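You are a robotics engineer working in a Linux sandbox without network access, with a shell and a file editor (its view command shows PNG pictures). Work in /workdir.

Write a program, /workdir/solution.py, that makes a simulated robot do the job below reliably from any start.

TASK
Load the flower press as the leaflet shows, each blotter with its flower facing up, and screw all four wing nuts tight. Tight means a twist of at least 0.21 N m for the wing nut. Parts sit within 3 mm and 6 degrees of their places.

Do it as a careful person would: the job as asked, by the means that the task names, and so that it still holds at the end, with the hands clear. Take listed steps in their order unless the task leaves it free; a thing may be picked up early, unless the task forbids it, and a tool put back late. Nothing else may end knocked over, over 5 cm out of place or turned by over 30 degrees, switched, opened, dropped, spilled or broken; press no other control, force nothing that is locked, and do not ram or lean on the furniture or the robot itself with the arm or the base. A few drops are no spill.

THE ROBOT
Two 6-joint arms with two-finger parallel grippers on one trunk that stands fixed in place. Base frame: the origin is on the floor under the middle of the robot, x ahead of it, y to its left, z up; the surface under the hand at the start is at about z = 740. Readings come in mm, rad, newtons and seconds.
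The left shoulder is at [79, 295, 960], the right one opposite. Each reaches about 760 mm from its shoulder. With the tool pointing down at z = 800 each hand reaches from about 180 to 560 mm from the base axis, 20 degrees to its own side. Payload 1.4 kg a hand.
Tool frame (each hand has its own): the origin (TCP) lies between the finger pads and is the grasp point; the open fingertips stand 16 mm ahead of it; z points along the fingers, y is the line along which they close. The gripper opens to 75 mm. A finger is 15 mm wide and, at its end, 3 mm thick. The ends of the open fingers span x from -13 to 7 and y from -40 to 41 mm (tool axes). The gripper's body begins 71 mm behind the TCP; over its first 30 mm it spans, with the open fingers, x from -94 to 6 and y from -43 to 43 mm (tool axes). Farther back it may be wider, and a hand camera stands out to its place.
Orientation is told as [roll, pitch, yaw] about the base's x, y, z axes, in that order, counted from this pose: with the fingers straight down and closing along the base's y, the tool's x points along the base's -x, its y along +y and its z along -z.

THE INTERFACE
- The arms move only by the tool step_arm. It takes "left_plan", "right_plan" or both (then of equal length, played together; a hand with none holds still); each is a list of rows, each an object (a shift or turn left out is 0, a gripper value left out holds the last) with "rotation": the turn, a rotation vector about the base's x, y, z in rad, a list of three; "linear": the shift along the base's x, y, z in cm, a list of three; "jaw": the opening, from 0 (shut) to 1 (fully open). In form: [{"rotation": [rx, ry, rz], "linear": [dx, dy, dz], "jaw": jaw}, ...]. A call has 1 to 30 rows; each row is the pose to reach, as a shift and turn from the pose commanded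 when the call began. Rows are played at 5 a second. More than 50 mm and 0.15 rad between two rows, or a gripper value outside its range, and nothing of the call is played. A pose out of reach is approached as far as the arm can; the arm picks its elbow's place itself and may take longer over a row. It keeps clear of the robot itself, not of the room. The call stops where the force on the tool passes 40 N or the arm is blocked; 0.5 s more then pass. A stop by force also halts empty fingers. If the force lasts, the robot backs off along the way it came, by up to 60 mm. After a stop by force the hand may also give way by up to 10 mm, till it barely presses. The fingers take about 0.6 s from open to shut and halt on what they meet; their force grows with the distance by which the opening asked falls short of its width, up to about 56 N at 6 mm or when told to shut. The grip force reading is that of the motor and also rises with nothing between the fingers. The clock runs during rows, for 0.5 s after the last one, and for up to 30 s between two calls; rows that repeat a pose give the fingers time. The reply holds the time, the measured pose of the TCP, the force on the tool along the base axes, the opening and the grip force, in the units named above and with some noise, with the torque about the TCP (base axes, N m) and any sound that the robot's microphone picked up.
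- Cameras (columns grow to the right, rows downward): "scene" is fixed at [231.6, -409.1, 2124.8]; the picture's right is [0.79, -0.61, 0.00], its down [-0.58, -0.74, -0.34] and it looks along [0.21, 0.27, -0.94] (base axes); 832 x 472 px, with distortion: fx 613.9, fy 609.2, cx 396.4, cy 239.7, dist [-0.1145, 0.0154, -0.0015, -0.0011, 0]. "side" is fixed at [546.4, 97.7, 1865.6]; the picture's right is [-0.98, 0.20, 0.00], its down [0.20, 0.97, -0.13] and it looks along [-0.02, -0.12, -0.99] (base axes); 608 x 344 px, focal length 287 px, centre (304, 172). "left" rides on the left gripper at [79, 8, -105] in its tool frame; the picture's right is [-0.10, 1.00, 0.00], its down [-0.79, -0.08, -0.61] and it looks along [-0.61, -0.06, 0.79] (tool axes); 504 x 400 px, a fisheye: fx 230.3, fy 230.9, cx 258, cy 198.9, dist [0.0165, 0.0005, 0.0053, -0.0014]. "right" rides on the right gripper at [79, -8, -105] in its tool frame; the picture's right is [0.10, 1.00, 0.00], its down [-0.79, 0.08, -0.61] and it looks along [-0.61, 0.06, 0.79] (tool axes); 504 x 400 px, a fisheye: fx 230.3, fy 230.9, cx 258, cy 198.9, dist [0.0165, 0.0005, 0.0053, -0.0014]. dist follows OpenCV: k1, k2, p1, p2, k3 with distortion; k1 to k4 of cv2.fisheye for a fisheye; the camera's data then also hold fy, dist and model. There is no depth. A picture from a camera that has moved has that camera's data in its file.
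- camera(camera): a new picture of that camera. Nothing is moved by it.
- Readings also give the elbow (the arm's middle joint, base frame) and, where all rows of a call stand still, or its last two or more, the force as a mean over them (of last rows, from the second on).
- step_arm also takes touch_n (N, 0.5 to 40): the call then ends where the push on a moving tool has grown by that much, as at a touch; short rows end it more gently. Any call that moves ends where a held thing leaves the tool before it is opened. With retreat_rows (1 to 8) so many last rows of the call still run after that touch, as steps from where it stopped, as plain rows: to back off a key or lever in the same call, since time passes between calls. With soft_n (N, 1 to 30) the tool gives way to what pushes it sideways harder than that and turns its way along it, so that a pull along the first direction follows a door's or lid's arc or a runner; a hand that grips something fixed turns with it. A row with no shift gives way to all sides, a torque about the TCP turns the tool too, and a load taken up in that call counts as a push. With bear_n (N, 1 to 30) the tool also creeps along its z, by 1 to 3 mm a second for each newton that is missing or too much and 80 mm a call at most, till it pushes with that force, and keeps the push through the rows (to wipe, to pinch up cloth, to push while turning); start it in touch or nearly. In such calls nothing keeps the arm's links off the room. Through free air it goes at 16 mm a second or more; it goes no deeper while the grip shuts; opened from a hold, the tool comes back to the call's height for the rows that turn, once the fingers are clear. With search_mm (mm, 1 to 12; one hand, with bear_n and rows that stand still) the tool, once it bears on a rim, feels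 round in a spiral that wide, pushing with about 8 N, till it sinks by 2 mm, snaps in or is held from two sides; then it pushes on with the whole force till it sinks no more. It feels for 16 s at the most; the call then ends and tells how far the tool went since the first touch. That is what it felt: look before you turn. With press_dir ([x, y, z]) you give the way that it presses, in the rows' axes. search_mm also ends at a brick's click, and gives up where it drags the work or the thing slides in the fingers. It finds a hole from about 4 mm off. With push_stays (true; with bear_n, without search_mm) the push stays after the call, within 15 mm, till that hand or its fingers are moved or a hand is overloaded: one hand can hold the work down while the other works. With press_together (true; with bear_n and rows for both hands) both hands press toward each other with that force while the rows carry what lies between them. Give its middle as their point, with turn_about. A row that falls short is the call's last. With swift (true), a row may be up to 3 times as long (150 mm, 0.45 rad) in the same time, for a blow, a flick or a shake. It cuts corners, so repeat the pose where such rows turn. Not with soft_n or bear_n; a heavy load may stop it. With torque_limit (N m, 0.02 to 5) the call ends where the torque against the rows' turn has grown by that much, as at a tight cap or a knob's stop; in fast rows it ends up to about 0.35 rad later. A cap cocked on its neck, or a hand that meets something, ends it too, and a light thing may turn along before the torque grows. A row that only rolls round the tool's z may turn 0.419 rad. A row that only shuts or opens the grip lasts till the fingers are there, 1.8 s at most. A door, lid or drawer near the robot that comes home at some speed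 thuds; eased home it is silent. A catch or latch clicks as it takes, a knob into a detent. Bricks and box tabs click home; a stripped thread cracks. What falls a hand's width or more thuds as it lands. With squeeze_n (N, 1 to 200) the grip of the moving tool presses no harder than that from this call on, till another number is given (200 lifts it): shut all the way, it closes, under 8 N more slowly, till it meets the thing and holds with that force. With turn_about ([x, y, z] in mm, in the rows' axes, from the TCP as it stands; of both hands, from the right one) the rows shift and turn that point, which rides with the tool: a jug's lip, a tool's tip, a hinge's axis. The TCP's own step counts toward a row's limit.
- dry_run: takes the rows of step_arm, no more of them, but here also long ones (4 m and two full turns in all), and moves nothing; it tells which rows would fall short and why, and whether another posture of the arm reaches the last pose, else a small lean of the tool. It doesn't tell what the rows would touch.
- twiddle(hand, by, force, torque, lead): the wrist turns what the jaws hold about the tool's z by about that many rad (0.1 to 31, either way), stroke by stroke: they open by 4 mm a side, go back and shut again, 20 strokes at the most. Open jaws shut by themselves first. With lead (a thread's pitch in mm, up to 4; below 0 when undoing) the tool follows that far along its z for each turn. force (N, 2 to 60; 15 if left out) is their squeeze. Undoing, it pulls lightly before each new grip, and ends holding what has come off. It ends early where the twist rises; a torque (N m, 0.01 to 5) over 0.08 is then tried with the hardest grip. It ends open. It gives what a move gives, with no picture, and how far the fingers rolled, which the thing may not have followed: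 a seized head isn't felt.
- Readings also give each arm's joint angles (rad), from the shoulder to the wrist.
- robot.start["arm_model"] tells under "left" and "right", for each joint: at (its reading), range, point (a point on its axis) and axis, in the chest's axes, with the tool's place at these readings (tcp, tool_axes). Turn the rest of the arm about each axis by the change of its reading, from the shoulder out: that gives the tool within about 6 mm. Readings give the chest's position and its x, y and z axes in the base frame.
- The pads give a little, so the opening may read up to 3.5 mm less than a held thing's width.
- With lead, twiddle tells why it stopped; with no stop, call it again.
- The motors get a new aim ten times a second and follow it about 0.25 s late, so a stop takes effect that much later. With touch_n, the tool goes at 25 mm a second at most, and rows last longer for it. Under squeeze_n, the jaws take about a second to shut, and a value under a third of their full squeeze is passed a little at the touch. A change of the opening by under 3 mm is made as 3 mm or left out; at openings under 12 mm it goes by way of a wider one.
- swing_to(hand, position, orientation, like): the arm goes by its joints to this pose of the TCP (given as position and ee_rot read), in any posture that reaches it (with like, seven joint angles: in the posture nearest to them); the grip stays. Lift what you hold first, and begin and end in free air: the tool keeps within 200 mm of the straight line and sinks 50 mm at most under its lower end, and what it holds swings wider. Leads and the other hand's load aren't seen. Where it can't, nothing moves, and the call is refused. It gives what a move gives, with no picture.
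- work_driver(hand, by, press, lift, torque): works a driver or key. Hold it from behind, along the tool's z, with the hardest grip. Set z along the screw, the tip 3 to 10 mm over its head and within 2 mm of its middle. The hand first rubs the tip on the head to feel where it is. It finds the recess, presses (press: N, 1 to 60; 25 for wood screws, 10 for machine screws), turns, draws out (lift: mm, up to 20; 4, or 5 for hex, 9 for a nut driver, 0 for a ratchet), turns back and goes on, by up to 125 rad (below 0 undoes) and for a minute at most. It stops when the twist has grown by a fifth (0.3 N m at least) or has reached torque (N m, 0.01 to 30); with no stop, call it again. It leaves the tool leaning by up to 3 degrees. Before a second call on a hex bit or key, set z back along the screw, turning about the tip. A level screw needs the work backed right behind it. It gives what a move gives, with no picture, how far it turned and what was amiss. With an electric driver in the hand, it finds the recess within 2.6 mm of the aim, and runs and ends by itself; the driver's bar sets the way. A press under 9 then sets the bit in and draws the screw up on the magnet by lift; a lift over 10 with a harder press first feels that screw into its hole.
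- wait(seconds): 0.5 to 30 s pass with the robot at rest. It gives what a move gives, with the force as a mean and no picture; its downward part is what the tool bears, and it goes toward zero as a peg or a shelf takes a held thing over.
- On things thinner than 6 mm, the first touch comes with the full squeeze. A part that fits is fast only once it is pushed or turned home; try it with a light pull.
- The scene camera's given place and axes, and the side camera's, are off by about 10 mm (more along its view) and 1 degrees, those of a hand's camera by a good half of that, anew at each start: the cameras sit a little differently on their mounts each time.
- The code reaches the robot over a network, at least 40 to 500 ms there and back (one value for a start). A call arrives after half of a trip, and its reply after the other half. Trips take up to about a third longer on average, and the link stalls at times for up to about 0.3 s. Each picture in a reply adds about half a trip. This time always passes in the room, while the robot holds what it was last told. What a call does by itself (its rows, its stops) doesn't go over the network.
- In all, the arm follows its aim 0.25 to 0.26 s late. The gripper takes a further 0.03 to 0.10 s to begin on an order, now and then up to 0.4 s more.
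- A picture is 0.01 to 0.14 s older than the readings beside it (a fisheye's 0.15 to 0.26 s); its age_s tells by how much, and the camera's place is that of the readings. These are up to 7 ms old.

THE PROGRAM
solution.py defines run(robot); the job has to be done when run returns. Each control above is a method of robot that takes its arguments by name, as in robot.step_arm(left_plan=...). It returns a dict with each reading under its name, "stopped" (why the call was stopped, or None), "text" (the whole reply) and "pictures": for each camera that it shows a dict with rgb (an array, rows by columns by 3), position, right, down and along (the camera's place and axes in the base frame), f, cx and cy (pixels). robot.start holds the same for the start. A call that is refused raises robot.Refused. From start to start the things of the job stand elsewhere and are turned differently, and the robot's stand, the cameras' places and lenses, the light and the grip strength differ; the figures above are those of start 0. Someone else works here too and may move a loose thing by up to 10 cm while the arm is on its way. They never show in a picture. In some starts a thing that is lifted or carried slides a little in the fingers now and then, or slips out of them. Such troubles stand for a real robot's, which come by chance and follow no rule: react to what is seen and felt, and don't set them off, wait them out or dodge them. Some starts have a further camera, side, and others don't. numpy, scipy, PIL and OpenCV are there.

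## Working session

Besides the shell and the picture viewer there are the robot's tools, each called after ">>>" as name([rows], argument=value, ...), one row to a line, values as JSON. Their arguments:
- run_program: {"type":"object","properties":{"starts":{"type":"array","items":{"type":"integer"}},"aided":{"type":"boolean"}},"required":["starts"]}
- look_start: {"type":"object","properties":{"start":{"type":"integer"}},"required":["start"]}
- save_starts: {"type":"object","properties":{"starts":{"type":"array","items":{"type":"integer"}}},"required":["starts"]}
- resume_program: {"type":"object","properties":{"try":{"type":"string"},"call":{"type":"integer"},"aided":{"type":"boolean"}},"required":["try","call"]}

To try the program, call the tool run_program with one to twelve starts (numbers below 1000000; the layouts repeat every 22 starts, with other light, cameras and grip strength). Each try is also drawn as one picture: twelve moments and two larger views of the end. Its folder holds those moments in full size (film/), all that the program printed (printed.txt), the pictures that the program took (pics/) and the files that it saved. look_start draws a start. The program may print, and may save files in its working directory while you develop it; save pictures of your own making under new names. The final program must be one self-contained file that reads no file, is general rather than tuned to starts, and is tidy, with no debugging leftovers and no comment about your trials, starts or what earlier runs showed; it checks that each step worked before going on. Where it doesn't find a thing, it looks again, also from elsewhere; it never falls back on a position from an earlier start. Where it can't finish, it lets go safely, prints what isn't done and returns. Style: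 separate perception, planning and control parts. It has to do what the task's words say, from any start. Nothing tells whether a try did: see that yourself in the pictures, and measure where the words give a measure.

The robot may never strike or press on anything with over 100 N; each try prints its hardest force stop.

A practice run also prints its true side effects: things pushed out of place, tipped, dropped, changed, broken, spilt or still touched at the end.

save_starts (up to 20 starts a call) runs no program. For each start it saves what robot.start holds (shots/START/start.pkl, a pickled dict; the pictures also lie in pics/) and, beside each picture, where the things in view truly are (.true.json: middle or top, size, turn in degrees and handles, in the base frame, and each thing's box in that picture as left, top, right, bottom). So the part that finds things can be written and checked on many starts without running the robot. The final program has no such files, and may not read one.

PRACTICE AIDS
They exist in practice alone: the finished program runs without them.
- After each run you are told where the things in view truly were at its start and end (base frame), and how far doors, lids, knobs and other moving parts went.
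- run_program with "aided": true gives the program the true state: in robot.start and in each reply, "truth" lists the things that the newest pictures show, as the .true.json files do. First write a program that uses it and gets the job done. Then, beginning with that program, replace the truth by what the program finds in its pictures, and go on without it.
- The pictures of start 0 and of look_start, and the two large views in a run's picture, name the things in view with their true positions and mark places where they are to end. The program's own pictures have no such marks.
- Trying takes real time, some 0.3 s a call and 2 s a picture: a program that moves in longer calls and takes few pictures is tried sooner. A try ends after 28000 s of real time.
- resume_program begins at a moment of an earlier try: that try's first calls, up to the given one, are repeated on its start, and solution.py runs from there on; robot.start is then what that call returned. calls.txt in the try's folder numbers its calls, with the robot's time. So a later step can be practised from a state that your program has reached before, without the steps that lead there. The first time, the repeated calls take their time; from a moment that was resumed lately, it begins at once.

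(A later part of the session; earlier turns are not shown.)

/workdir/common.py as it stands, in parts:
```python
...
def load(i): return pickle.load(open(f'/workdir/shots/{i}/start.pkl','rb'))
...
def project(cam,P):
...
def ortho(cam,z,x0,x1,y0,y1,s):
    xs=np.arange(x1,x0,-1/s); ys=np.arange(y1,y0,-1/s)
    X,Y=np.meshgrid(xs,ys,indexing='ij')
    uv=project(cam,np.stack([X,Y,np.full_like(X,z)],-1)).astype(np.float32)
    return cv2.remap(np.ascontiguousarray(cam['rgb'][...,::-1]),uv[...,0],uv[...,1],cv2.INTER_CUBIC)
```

View /workdir/v/a.png

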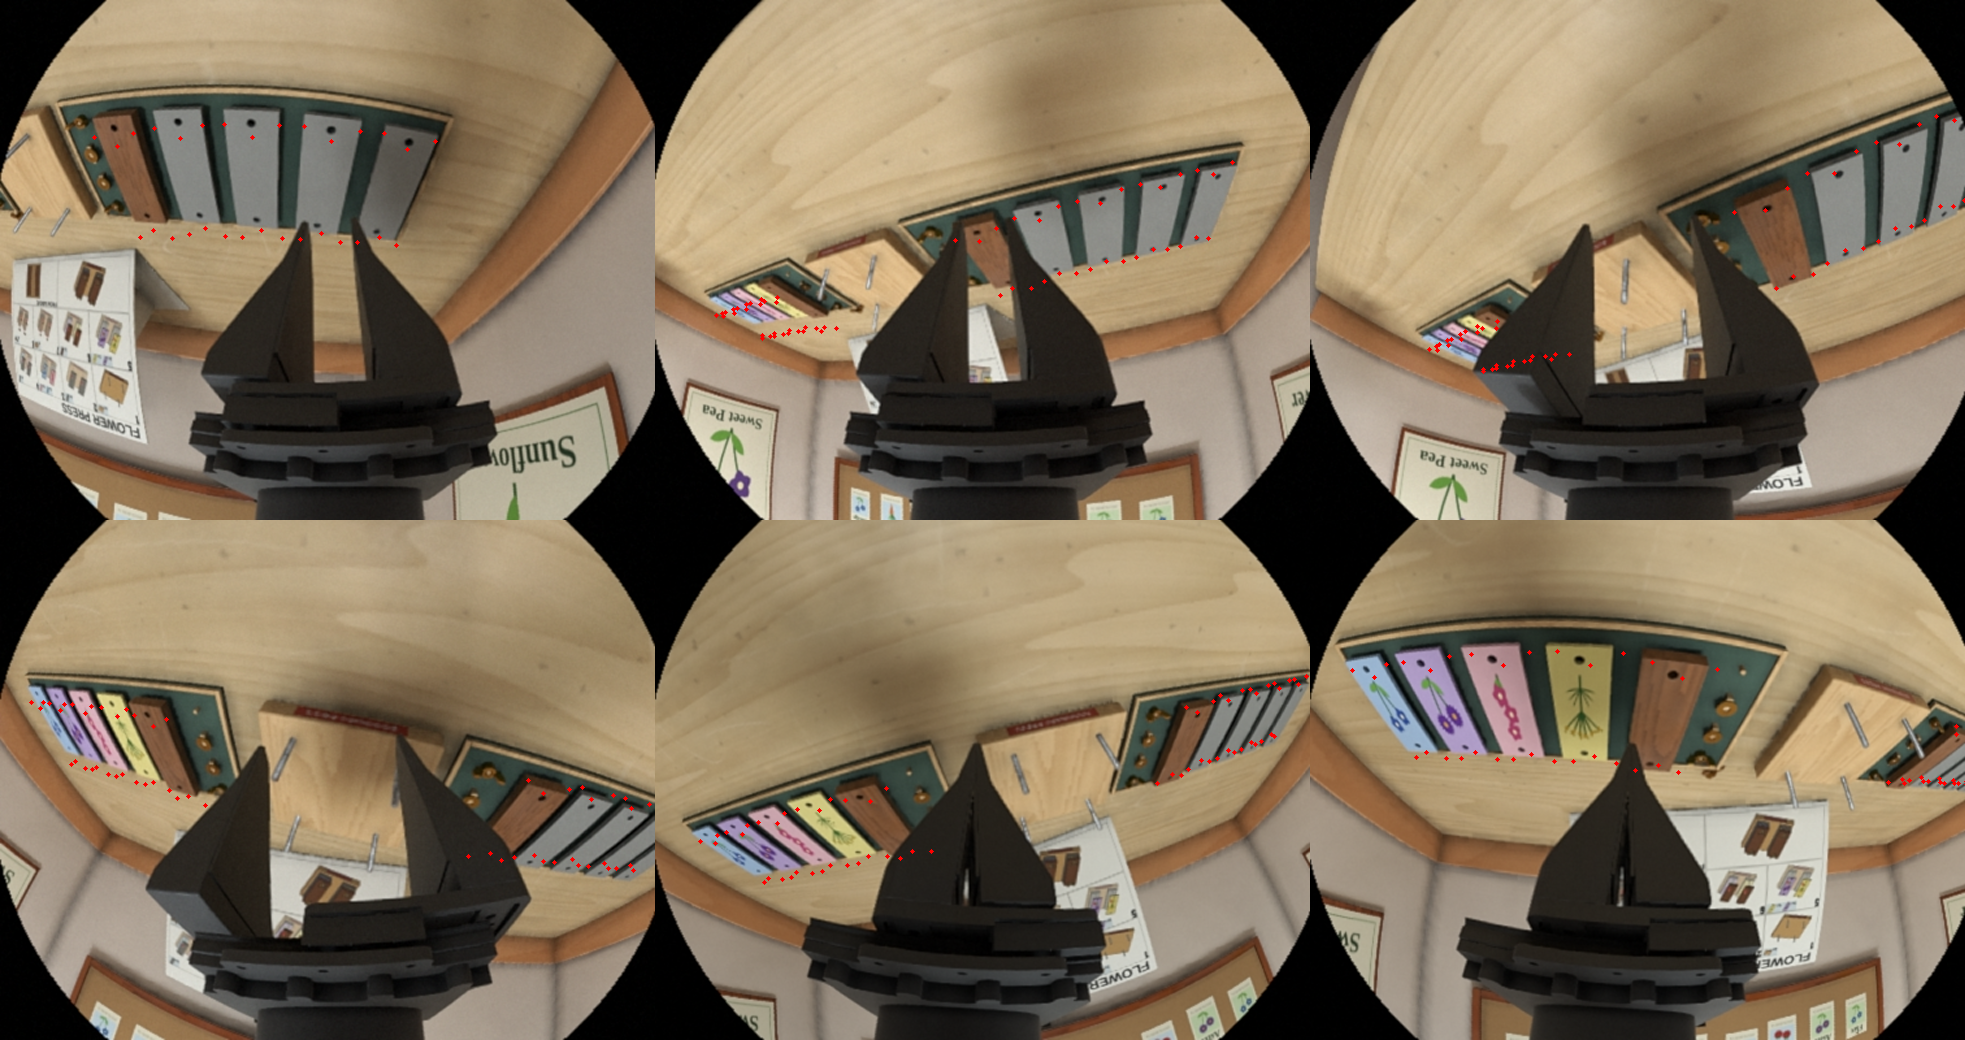

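```bash
cd /workdir; cat >> common.py <<'E'
from scipy.spatial.transform import Rotation as Rot
D=np.diag([-1,1,-1.])
def rot(e): return Rot.from_euler('xyz',e).as_matrix()@D
def camT(c):
    T=np.eye(4); R=np.array([c['right'],c['down'],c['along']]).T; T[:3,:3]=Rot.from_matrix(R).as_matrix(); T[:3,3]=c['position']; return T
def withT(c,T):
    c=dict(c); c['right'],c['down'],c['along']=T[:3,:3].T; c['position']=T[:3,3]; return c
def nudge(T,x):
    T=T.copy(); T[:3,:3]=Rot.from_rotvec(x[3:6]).as_matrix()@T[:3,:3]; T[:3,3]+=x[:3]; return T
def rays(c,uv):
    uv=np.asarray(uv,float); x=(uv[...,0]-c['cx'])/c['f']; y=(uv[...,1]-c['cy'])/c['fy']; td=np.hypot(x,y); th=td.copy(); k=c['dist']
    for _ in range(8): t2=th*th; th=td/(1+t2*(k[0]+t2*(k[1]+t2*(k[2]+t2*k[3]))))
    s=np.sin(th)/np.maximum(td,1e-9); return np.stack([x*s,y*s,np.cos(th)],-1)@camT(c)[:3,:3].T
E
cat > a4.py <<'E'
from common import *
from scipy.optimize import least_squares
from scipy import ndimage as ndi
from scipy.spatial import cKDTree
import sys
np.set_printoptions(precision=2,suppress=True,linewidth=160)
st=sys.argv[1]
S,log=pickle.load(open(f'runs/005_start{st}/log.pkl','rb'))
H=[];G=[]
T0=[t for t in S['truth'] if t['size'][1]==140]
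for side in (1,-1):
    ts=sorted([t for t in T0 if t['centre'][1]*side>0],key=lambda t:t['centre'][1]); C=np.array([t['centre'][:2] for t in ts]); d=C[-1]-C[0]; d/=np.linalg.norm(d)
    for k,t in enumerate(ts):
        c=C.mean(0)+d*66*(k-2)
        for s in(-1,1): H.append(np.r_[c+s*56*np.array([d[1],-d[0]]),t['foot_top_z'][1]]); G.append(np.r_[s*np.array([d[1],-d[0]]),0])
H=np.array(H);G=np.array(G)
def blobs(rgb):
    g=rgb.astype(np.float32).max(2); cl=cv2.morphologyEx(g,cv2.MORPH_CLOSE,cv2.getStructuringElement(cv2.MORPH_ELLIPSE,(19,19)))
    r=g/np.maximum(cl,1); lab,n=ndi.label((r<0.62)&(cl>55)); out=[]
    for i,sl in enumerate(ndi.find_objects(lab)):
        m=lab[sl]==i+1; a=m.sum()
        if 10<a<260 and a>0.62*m.size and max(m.shape)<2.2*min(m.shape):
            y,x=np.nonzero(m); out.append((x.mean()+sl[1].start,y.mean()+sl[0].start))
    return np.array(out).reshape(-1,2)
obs=[]
for k,L in enumerate(log):
    c=L['pic']; B=blobs(c['rgb']); T=camT(c)
    if len(B)<4: obs.append(None); continue
    kd=cKDTree(B); dist=np.linalg.norm(H-T[:3,3],axis=1); near=dist<330; best=(0,None)
    g=np.radians(np.arange(-7,7.1,1.0)); W=np.array(np.meshgrid(g,g,g)).reshape(3,-1).T
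    P=np.einsum('kij,ni->knj',Rot.from_rotvec(W).as_matrix(),H[near]-T[:3,3])+T[:3,3]
    d,_=kd.query(project(c,P)); sc=np.exp(-d**2/50).sum(1); x=np.r_[0,0,0,W[sc.argmax()]]
    ok=False
    for thr in (8,5,3,2):
        d,j=kd.query(project(withT(c,nudge(T,x)),H)); m=(d<thr)&near
        if m.sum()<5: ok=False; break
        f=lambda x:np.r_[(project(withT(c,nudge(T,x)),H[m])-B[j[m]]).ravel(),x[:3]/30]
        r=least_squares(f,x,loss='soft_l1'); x=r.x; ok=True
    obs.append((x,m,B[j[m]]) if ok else None)
    if ok and k%4==0: print(k,m.sum(),x[:3],np.degrees(x[3:]),np.sqrt(np.mean(r.fun**2)).round(2))
pickle.dump((H,G,obs),open(f'holes{st}.pkl','wb'))
E
python3 a4.py 0; python3 a4.py 6 >/dev/null;  python3 a4.py 8 > /dev/null
```

```text
0 7 [11.59 -1.79  0.17] [-1.89  0.44  1.55] 0.23
12 5 [ 4.92 -1.53 -4.12] [-2.12 -1.12  1.33] 0.07
24 7 [14.96  3.3  -1.95] [-1.93  1.49  1.62] 0.7
28 8 [12.88 -2.57 -3.44] [-1.01  1.55  2.58] 0.5
40 9 [15.45  1.57 -1.59] [-1.22  1.4   2.  ] 0.6
48 8 [13.68 -2.04  0.61] [-1.61  1.72  2.07] 0.62
72 7 [ 9.06 10.86 -2.04] [-0.95  1.25  0.9 ] 0.31
76 6 [10.64  7.41  1.26] [-0.99  1.18  0.87] 0.19
92 10 [14.77  7.36 -0.86] [-0.97  2.02  1.05] 0.68
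96 5 [ 5.48  9.07 -3.39] [-0.56 -0.05  1.29] 0.14
108 5 [ 7.12  6.97 -7.08] [0.02 0.97 0.73] 0.48
116 9 [13.03  8.96 -2.66] [-0.57  2.2   0.95] 0.6
```

```bash
cd /workdir; cat > a5.py <<'E'
from common import *
from scipy.optimize import least_squares
np.set_printoptions(precision=2,suppress=True,linewidth=160)
S,log=pickle.load(open(f'runs/005_start0/log.pkl','rb')); H,G,obs=pickle.load(open('holes0.pkl','rb'))
ks=[k for k,o in enumerate(obs) if o and o[1].sum()>=8]
def fit(dh):
    tot=[];X={}
    for k in ks:
        x,m,B=obs[k]; c=log[k]['pic']; T=camT(c)
        r=least_squares(lambda x:(project(withT(c,nudge(T,x)),(H+G*dh)[m])-B).ravel(),x,loss='soft_l1'); tot.append(r.fun); X[k]=r.x
    return np.sqrt(np.mean(np.concatenate(tot)**2)),X
for dh in (-1,0,1,2,3,4): print(56+dh,fit(dh)[0])
X=fit(2)[1]
for k in ks: print(k,log[k]['pic']['position'],X[k][:3],np.degrees(X[k][3:]))
pickle.dump(X,open('X0.pkl','wb'))
E
python3 a5.py
```

```text
55 1.0152258071487585
56 0.6448645326806056
57 0.3116789946795733
58 0.15063634305302878
59 0.4027797536024557
60 0.7126289787191366
22 [446.  290.3 953.6] [ 5.89  0.52 -4.16] [-1.55 -0.62  2.06]
26 [419.3 215.8 931.4] [ 6.04 -1.79 -3.47] [-1.48  0.11  2.14]
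27 [418.  215.8 932.5] [ 5.76 -1.44 -4.37] [-1.47 -0.05  2.13]
28 [418.6 214.2 936. ] [ 5.88 -0.59 -4.2 ] [-1.57 -0.05  2.19]
40 [423.3 217.4 973.6] [ 6.46  2.89 -2.32] [-1.61 -0.5   1.86]
42 [398.8 250.8 912.6] [ 5.77 -1.47 -2.1 ] [-1.93 -0.18  1.59]
45 [425.7 291.9 961.8] [ 4.25 -1.15 -2.65] [-2.06 -0.62  1.61]
46 [421.9 293.5 957.2] [ 5.12 -2.04 -2.72] [-1.89 -0.4   1.51]
47 [420.5 294.1 957.2] [ 4.93 -2.27 -2.89] [-1.9  -0.46  1.56]
48 [420.8 291.1 961.2] [ 5.06 -0.7  -2.76] [-1.96 -0.45  1.79]
49 [419.5 286.1 963.4] [ 5.26 -1.1  -3.01] [-1.9  -0.4   1.79]
91 [ 428.7 -284.7  990.8] [ 3.3   7.47 -4.55] [-0.65 -0.2   1.07]
92 [ 421.6 -309.4  963.2] [ 6.13  6.47 -2.73] [-0.78  0.04  1.1 ]
93 [ 418.2 -256.4  965.4] [ 6.45  0.   -5.62] [-0.46  0.01  1.31]
115 [ 439.  -343.9  997.4] [ 2.03  9.3  -4.1 ] [-0.52 -0.11  1.15]
116 [ 438.8 -343.2  995.7] [ 1.35  7.93 -4.45] [-0.36 -0.26  1.07]
117 [ 438.  -340.5  990.1] [ 1.68  7.98 -4.44] [-0.45 -0.15  1.11]
118 [ 429.9 -341.8  989.9] [ 1.51  9.21 -4.31] [-0.48 -0.11  1.18]
119 [ 419.5 -342.6  990.7] [ 1.94 10.19 -4.39] [-0.61 -0.05  1.24]
```

```bash
cd /workdir; cat > a6.py <<'E'
from common import *
S,log=pickle.load(open(f'runs/005_start0/log.pkl','rb')); X=pickle.load(open('X0.pkl','rb'))
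def cam(k): c=log[k]['pic']; return withT(c,nudge(camT(c),X[k]))
def grid(im,x1,y1,s):
    for x in range(int(x1)//10*10,int(x1-im.shape[0]/s),-10):
        r=int(round((x1-x)*s)); im[r,:8]=(0,0,255); im[r,::10]=(0,0,255); cv2.putText(im,str(x),(10,r+4),0,.35,(255,255,255))
    for y in range(int(y1)//10*10,int(y1-im.shape[1]/s),-10):
        r=int(round((y1-y)*s)); im[:8,r]=(0,0,255); im[::10,r]=(0,0,255); cv2.putText(im,str(y),(r-10,20),0,.35,(255,255,255))
    return im
a=grid(ortho(cam(26),748,440,640,80,210,4),640,210,4)
b=grid(ortho(cam(93),748,440,640,-230,-100,4),640,-100,4)
c=grid(ortho(cam(22),748,440,640,380,490,4),640,490,4)
cv2.imwrite('v/a.png',np.hstack([a,b,c]))
E
python3 a6.py
```

```text
(no output)
```

View /workdir/v/a.png

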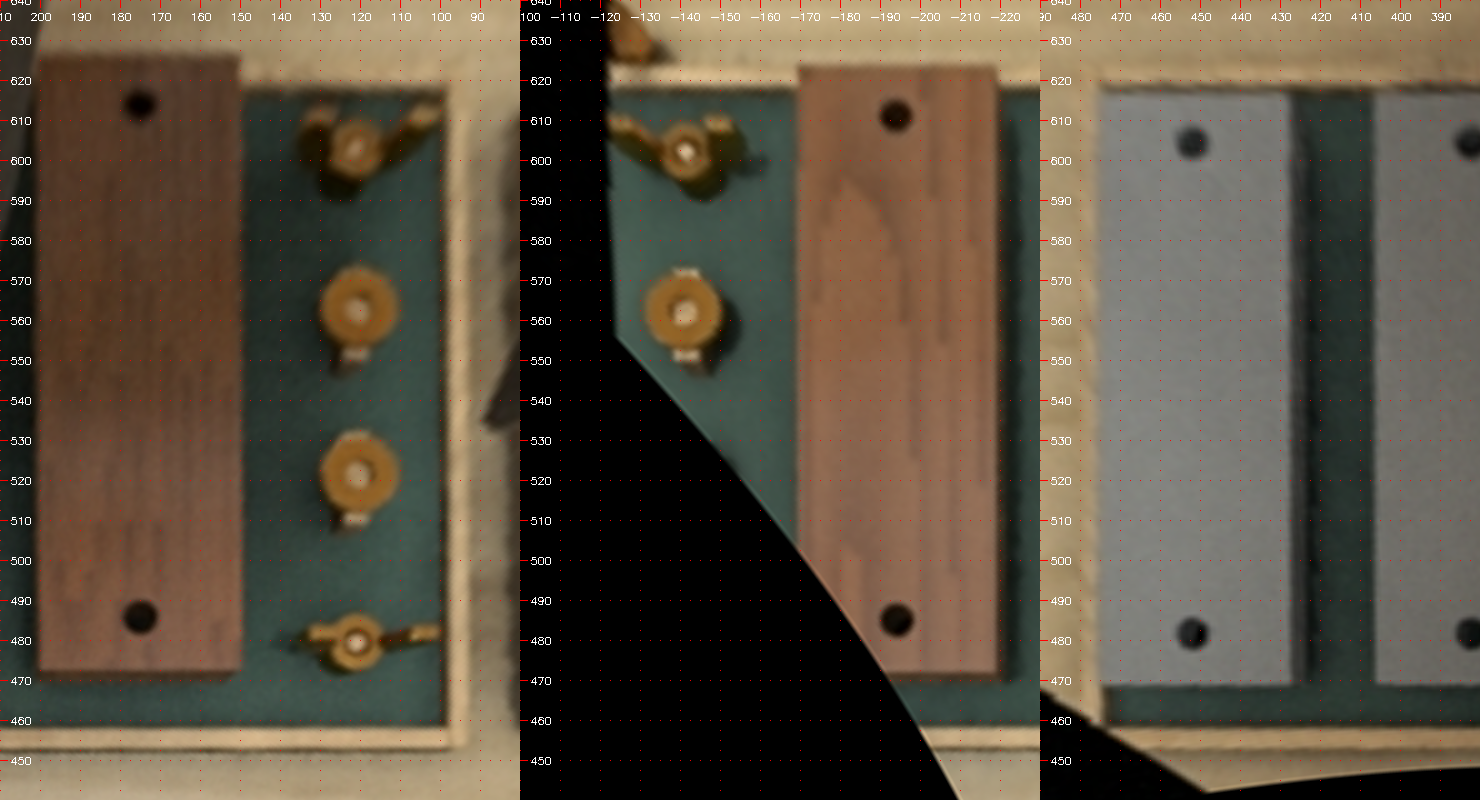

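```bash
cd /workdir; cat > a7.py <<'E'
from common import *
from scipy import ndimage as ndi
import matplotlib
E
python3 -c "import matplotlib; print(matplotlib.__version__)"; cat > a7.py <<'E'
from common import *
from scipy import ndimage as ndi
np.set_printoptions(precision=1,suppress=True,linewidth=200)
ims=[]
for st in (0,6):
  S,log=pickle.load(open(f'runs/005_start{st}/log.pkl','rb'))
  for h in ('left','right')[:1+(st==0)]:
    row=[]
    for w in (0,34,75):
        A=[L['pic']['rgb'] for L in log if L['h']==h and abs(L['r'][h+'_width']-w)<2.5]
        m=np.mean(A,0); print(st,h,w,len(A),[L['r'][h+'_width'] for L in log if L['h']==h and abs(L['r'][h+'_width']-w)<2.5][:8])
        row.append(cv2.resize((255*(m[140:400,70:450,::-1]/255)**0.5).astype(np.uint8),None,fx=1.7,fy=1.7,interpolation=cv2.INTER_CUBIC))
    ims.append(np.hstack(row))
cv2.imwrite('v/a.png',np.vstack(ims[:2]))
E
python3 a7.py
```

```text
0 left 0 18 [0.0, 0.0, 0.0, 0.0, 0.0, 0.0, 0.0, 0.0]
0 left 34 12 [33.4, 33.9, 33.9, 33.9, 33.9, 33.9, 33.9, 33.9]
0 left 75 11 [75.0, 74.9, 74.9, 74.9, 74.9, 74.9, 75.0, 75.0]
0 right 0 12 [0.0, 0.0, 0.0, 0.0, 0.0, 0.0, 0.0, 0.0]
0 right 34 6 [33.8, 33.9, 34.2, 33.6, 33.4, 33.3]
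0 right 75 13 [74.6, 75.0, 75.0, 75.0, 75.0, 75.0, 75.0, 74.9]
6 left 0 18 [0.0, 0.0, 0.0, 0.0, 0.0, 0.0, 0.0, 0.0]
6 left 34 12 [34.2, 33.9, 33.9, 33.9, 33.9, 33.9, 33.9, 33.9]
6 left 75 11 [75.1, 74.8, 74.8, 74.8, 74.8, 74.8, 74.8, 74.8]Traceback (most recent call last):
  File "<string>", line 1, in <module>
    import matplotlib; print(matplotlib.__version__)
    ^^^^^^^^^^^^^^^^^
ModuleNotFoundError: No module named 'matplotlib'
```

View /workdir/v/a.png

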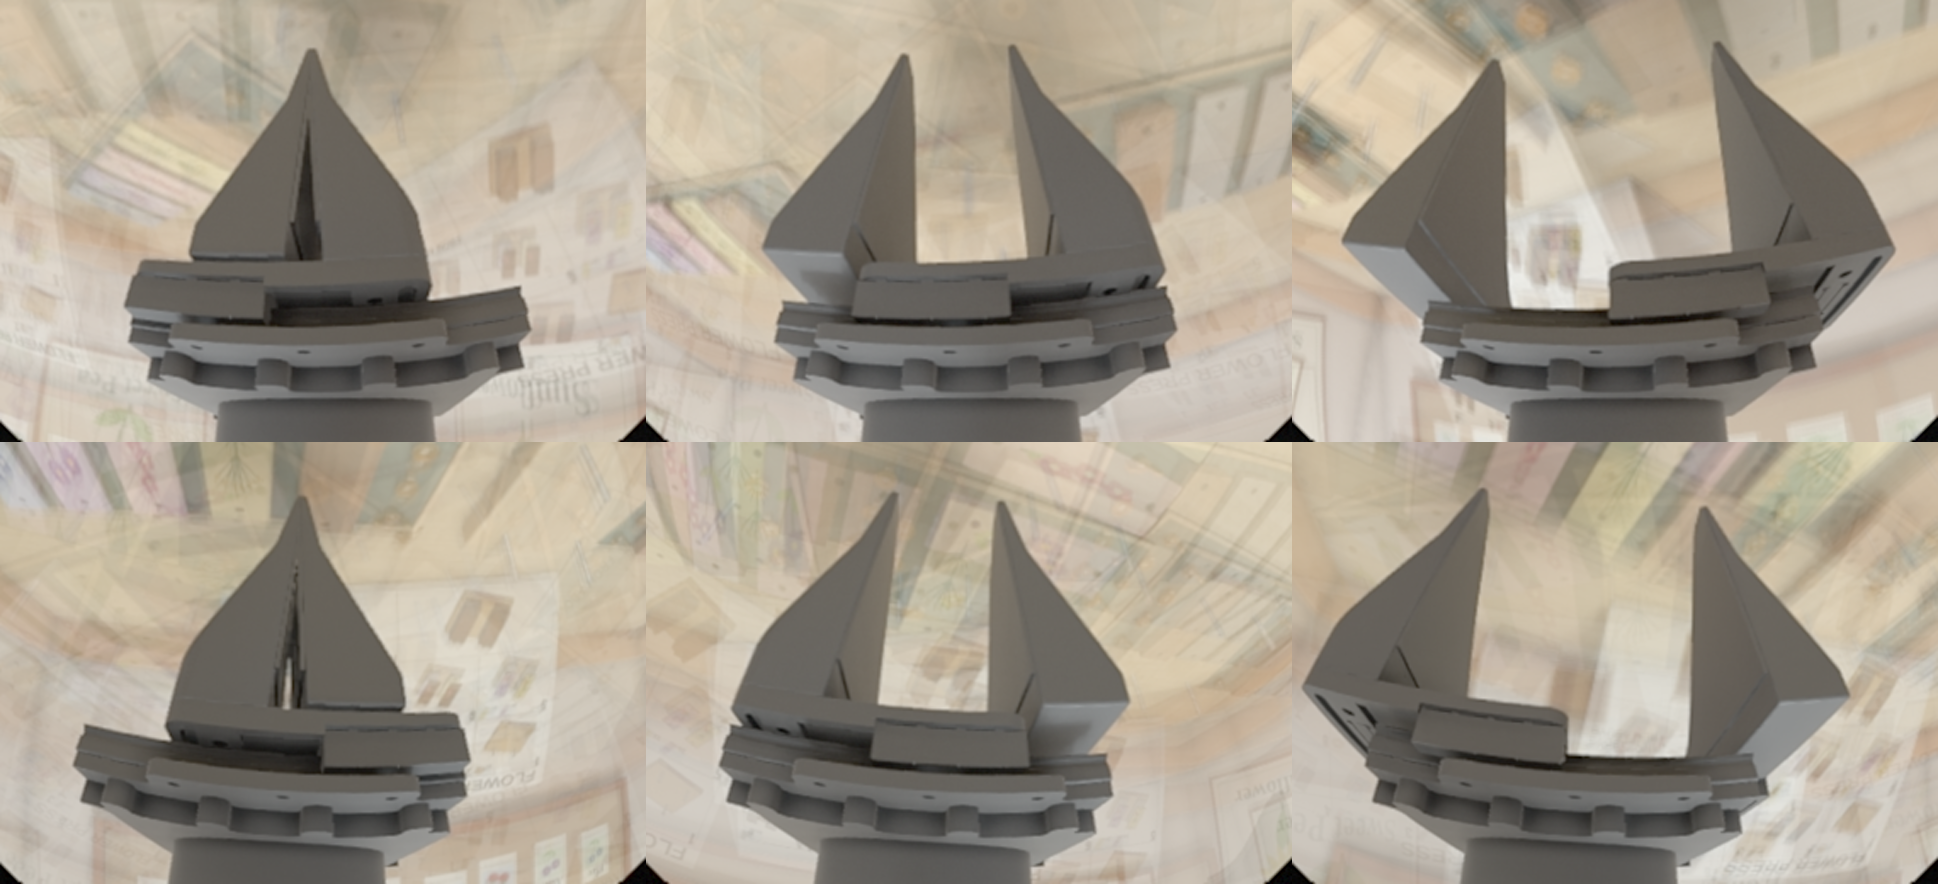

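```bash
cd /workdir; cat > a8.py <<'E'
from common import *
from scipy.optimize import least_squares
np.set_printoptions(precision=1,suppress=True,linewidth=200)
def nominal(h):
    s=1 if h=='left' else -1
    T=np.eye(4); T[:3,:3]=Rot.from_matrix(np.array([[-0.0974*s,0.9952,0],[-0.7871,-0.077*s,-0.612],[-0.609,-0.0596*s,0.7909]]).T).as_matrix(); T[:3,3]=[80,8*s,-105]; return T
data=[]  # (key,h,w,gray,cam)
for st in (0,6,8):
    S,log=pickle.load(open(f'runs/005_start{st}/log.pkl','rb'))
    for h in ('left','right'):
        for w in (18.75,33.75,46.5,60,75):
            Ls=[L for L in log if L['h']==h and abs(L['r'][h+'_width']-w)<2]
            if len(Ls)<3: continue
            data.append(((st,h),h,np.mean([L['r'][h+'_width'] for L in Ls]),np.median([L['pic']['rgb'].astype(np.float32).max(2) for L in Ls],0),Ls[0]['pic']))
for i in range(40):
    s=load(i)
    for h in ('left','right'): data.append(((i,h),h,s[h+'_width'],s['pictures'][h]['rgb'].astype(np.float32).max(2),s['pictures'][h]))
from scipy import ndimage as ndi
pts=[]
for key,h,w,g,c in data:
    dark=np.median(g[300:320,230:280]); m=g<dark*1.5+14
    m=ndi.binary_opening(m,np.ones((3,3))); lab,n=ndi.label(m); m=lab==lab[330,255]
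    gs=cv2.GaussianBlur(g,(0,0),0.6); gx=cv2.Sobel(gs,cv2.CV_32F,1,0); gy=cv2.Sobel(gs,cv2.CV_32F,0,1)
    cs=max(cv2.findContours(m.astype(np.uint8),cv2.RETR_EXTERNAL,cv2.CHAIN_APPROX_NONE)[0],key=len)[:,0].astype(float)
    cs=cs[(cs[:,1]<262)&(cs[:,1]>140)]
    n=np.stack([gx[cs[:,1].astype(int),cs[:,0].astype(int)],gy[cs[:,1].astype(int),cs[:,0].astype(int)]],1); n/=np.linalg.norm(n,axis=1)[:,None]+1e-6
    s=np.arange(-3,5.01,0.25); q=cs[:,None]+n[:,None]*s[None,:,None]; pr=ndi.map_coordinates(g,[q[...,1],q[...,0]],order=1)
    lo=pr[:,:3].mean(1); hi=pr[:,-5:].mean(1); k=np.argmax(pr>((lo+hi)/2)[:,None],1); ok=(hi-lo>45)&(k>0); i=np.arange(len(k))
    t=s[k-1]+0.25*((lo+hi)/2-pr[i,k-1])/(pr[i,k]-pr[i,k-1]+1e-6)
    e=(cs+n*t[:,None])[ok]
    c0={a:b for a,b in c.items() if a!='rgb'}
    pts.append((key,h,w,e,n[ok],c0))
pickle.dump(pts,open('fpts.pkl','wb')); print(len(pts),[len(p[3]) for p in pts])
E
python3 a8.py
cat > a9.py <<'E'
from common import *
from scipy.optimize import least_squares
from scipy.sparse import lil_matrix
np.set_printoptions(precision=2,suppress=True,linewidth=200)
def nominal(h):
    s=1 if h=='left' else -1
    T=np.eye(4); T[:3,:3]=Rot.from_matrix(np.array([[-0.0974*s,0.9952,0],[-0.7871,-0.077*s,-0.612],[-0.609,-0.0596*s,0.7909]]).T).as_matrix(); T[:3,3]=[80,8*s,-105]; return T
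pts=[p for p in pickle.load(open('fpts.pkl','rb')) if len(p[3])>150]
keys=sorted({p[0] for p in pts}); c0=pts[0][5]
cI=withT(c0,np.eye(4)); RY=[rays(cI,p[3]) for p in pts]
Z=np.array([16,13,8,0,-10,-20,-30,-40,-50,-60,-70.])
nz=len(Z)
g0=np.r_[np.interp(-Z,[-16,70],[-4,-45]),np.interp(-Z,[-16,70],[2,5]),np.interp(-Z,[-16,0,60],[1,4,25])]
def curves(g):
    xb,xf,yo=g.reshape(3,-1)
    inner=np.stack([xb,0*Z,Z],1); outer=np.stack([xf,yo,Z],1); tip=[[xf[0],0,16]]
    return np.vstack([inner[::-1],tip,outer])
def resid_one(j,g,x):
    key,h,w,e,n,c=pts[j]; T=nudge(nominal(h),x); d=RY[j]@T[:3,:3].T; C=curves(g)
    side=np.sign(T[1,3]+d[:,1]*130); out=np.zeros(len(d))
    for s in(-1,1):
        m=side==s; Q=C*[1,s,1]+[0,s*w/2,0]-T[:3,3]; Q/=np.linalg.norm(Q,axis=1)[:,None]
        A=Q[:-1];B=Q[1:]; V=B-A; t=np.clip(np.einsum('nkj,kj->nk',d[m][:,None]-A,V)/(V*V).sum(1),0,1)
        dd=d[m][:,None]-(A+t[...,None]*V); k=np.linalg.norm(dd,axis=2).argmin(1); N=np.cross(A,B); N/=np.linalg.norm(N,axis=1)[:,None]
        out[m]=(d[m]*N[k]).sum(1)*230
    return out
sig=np.array([3,3,3,.01,.01,.01])
g=g0.copy(); X={k:np.zeros(6) for k in keys}
for it in range(25):
    n=len(g)+6*len(keys); Hs=np.zeros((n,n)); b=np.zeros(n); al=[]; sc=max(0.4,6*0.7**it)
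    for j,p in enumerate(pts):
        x=X[p[0]]; r=resid_one(j,g,x); o=len(g)+6*keys.index(p[0]); idx=np.r_[np.arange(len(g)),o+np.arange(6)]
        J=np.zeros((len(r),len(idx)))
        for a in range(len(g)): gg=g.copy(); gg[a]+=1e-3; J[:,a]=(resid_one(j,gg,x)-r)/1e-3
        for a in range(6): xx=x.copy(); xx[a]+=sig[a]*1e-3; J[:,len(g)+a]=(resid_one(j,g,xx)-r)/(sig[a]*1e-3)
        ok=np.abs(J[:,:len(g)]).max(1)<20
        w=ok/(1+(r/sc)**2)**2/sc**2*0.1; Hs[np.ix_(idx,idx)]+=J.T@(J*w[:,None]); b[idx]-=J.T@(w*r); al.append(r)
    for i,k in enumerate(keys):
        o=len(g)+6*i; Hs[o:o+6,o:o+6]+=np.diag(1/sig**2); b[o:o+6]-=X[k]/sig**2
    Hs[:len(g),:len(g)]+=np.eye(len(g))*0.3
    d=np.linalg.solve(Hs,b); g+=d[:len(g)]
    for i,k in enumerate(keys): X[k]=X[k]+d[len(g)+6*i:][:6]
    if it%6==0: print(it,np.median(np.abs(np.concatenate(al))))
print(Z);print(g.reshape(3,-1))
for h in('left','right'):
    A=np.array([X[k] for k in keys if k[1]==h])*[1,1,1,57.3,57.3,57.3]; print(h,A.mean(0),A.std(0))
for st in(0,6,8): print(st,[X[(st,h)]*[1,1,1,57.3,57.3,57.3] for h in('left','right')])
E
time python3 a9.py
```

```text
110 [357, 323, 346, 367, 10, 354, 350, 798, 7, 13, 303, 323, 335, 361, 7, 372, 350, 572, 359, 373, 380, 330, 400, 383, 346, 324, 323, 490, 306, 318, 1002, 19, 15, 389, 522, 13, 828, 16, 3, 302, 757, 8, 22, 624, 19, 667, 482, 360, 707, 410, 8, 18, 671, 511, 555, 515, 648, 16, 3, 19, 517, 805, 10, 24, 709, 932, 886, 524, 13, 525, 20, 33, 8, 482, 619, 392, 16, 26, 606, 664, 8, 22, 873, 769, 9, 540, 332, 400, 971, 101, 990, 369, 13, 399, 11, 469, 714, 29, 430, 30, 14, 26, 4, 25, 9, 518, 11, 488, 805, 639]
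0 10.571114788709806
6 1.5622967191158788
12 1.0364265141937834
18 0.9372166862488023
24 0.8868413062771185
[ 16.  13.   8.   0. -10. -20. -30. -40. -50. -60. -70.]
[[ -3.96  -6.62 -11.45 -17.86 -23.97 -29.76 -35.2  -32.28 -35.47 -40.23 -45.  ]
 [  7.07   6.62   6.65   6.63   6.71   6.99   7.09   6.89   7.87   3.93   5.75]
 [  2.55   3.55   4.38   5.83   7.54  11.35  15.44  19.86  22.77  25.44  24.3 ]]
left [-0.65  0.11 -1.28 -0.02 -0.07  0.01] [2.94 2.1  3.18 0.27 0.13 0.17]
right [ 0.56  0.   -1.8  -0.15 -0.08 -0.04] [3.87 2.69 3.72 0.3  0.26 0.24]
0 [array([-6.6 ,  1.44,  5.86,  0.09,  0.04, -0.31]), array([ 0.46,  5.32,  0.55, -0.14, -0.03, -0.31])]
6 [array([-0.28, -3.62,  1.09,  0.39, -0.07, -0.29]), array([ 0.62,  0.3 , -5.18, -0.36, -0.03,  0.09])]
8 [array([-1.23, -3.15, -6.37,  0.28, -0.18,  0.16]), array([11.01,  6.92, -8.13,  0.43, -0.22,  0.27])]
real	0m59.238s
user	1m34.120s
sys	0m0.132s
```

```bash
cd /workdir
cat > a10.py <<'E'
from common import *
np.set_printoptions(precision=2,suppress=True,linewidth=200)
S,log=pickle.load(open(f'runs/005_start0/log.pkl','rb')); X=pickle.load(open('X0.pkl','rb'))
def cam(k): c=log[k]['pic']; return withT(c,nudge(camT(c),X[k]))
def col(k,P):
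    c=cam(k); u=project(c,P).round().astype(int); return c['rgb'][u[1]-1:u[1]+2,u[0]-1:u[0]+2].reshape(-1,3).mean(0)
for k,name,P in [(26,'table',(420,215,740)),(26,'table',(430,150,740)),(26,'felt',(500,245,759)),(26,'board',(500,179,765)),(26,'tray',(500,140,745)),(26,'rim',(455.5,200,748)),(26,'base',(500,20,760)),(26,'washer',(524,124,755)),
  (92,'table',(420,-300,740)),(92,'yellow',(490,-280,757)),(92,'pink',(490,-346,757)),(92,'purple',(490,-412,757)),(92,'blue',(490,-478,757)),(92,'board',(490,-199,765))]:
    print(name,col(k,np.array(P,float)))
from a6 import grid
a=grid(ortho(cam(26),760,440,640,-90,100,3),640,100,3)
b=grid(ortho(cam(93),760,440,640,-90,100,3),640,100,3)
c=grid(ortho(cam(42),760,440,640,-90,100,3),640,100,3)
cv2.imwrite('v/a.png',np.hstack([a,b,c]))
E
python3 a10.py
```

```text
table [190.56 170.44 138.22]
table [191.22 171.   138.22]
felt [94.33 91.56 85.11]
board [105.44  73.67  54.56]
tray [49.89 64.56 57.67]
rim [171.   143.33 107.89]
base [205.22 173.22 127.67]
washer [138.78  93.44  38.22]
table [52.56 54.   54.22]
yellow [224.33 216.56 143.  ]
pink [204.89 166.   173.33]
purple [142.22 122.44 153.67]
blue [129.   147.89 167.11]
board [138.   101.44  77.44]
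```

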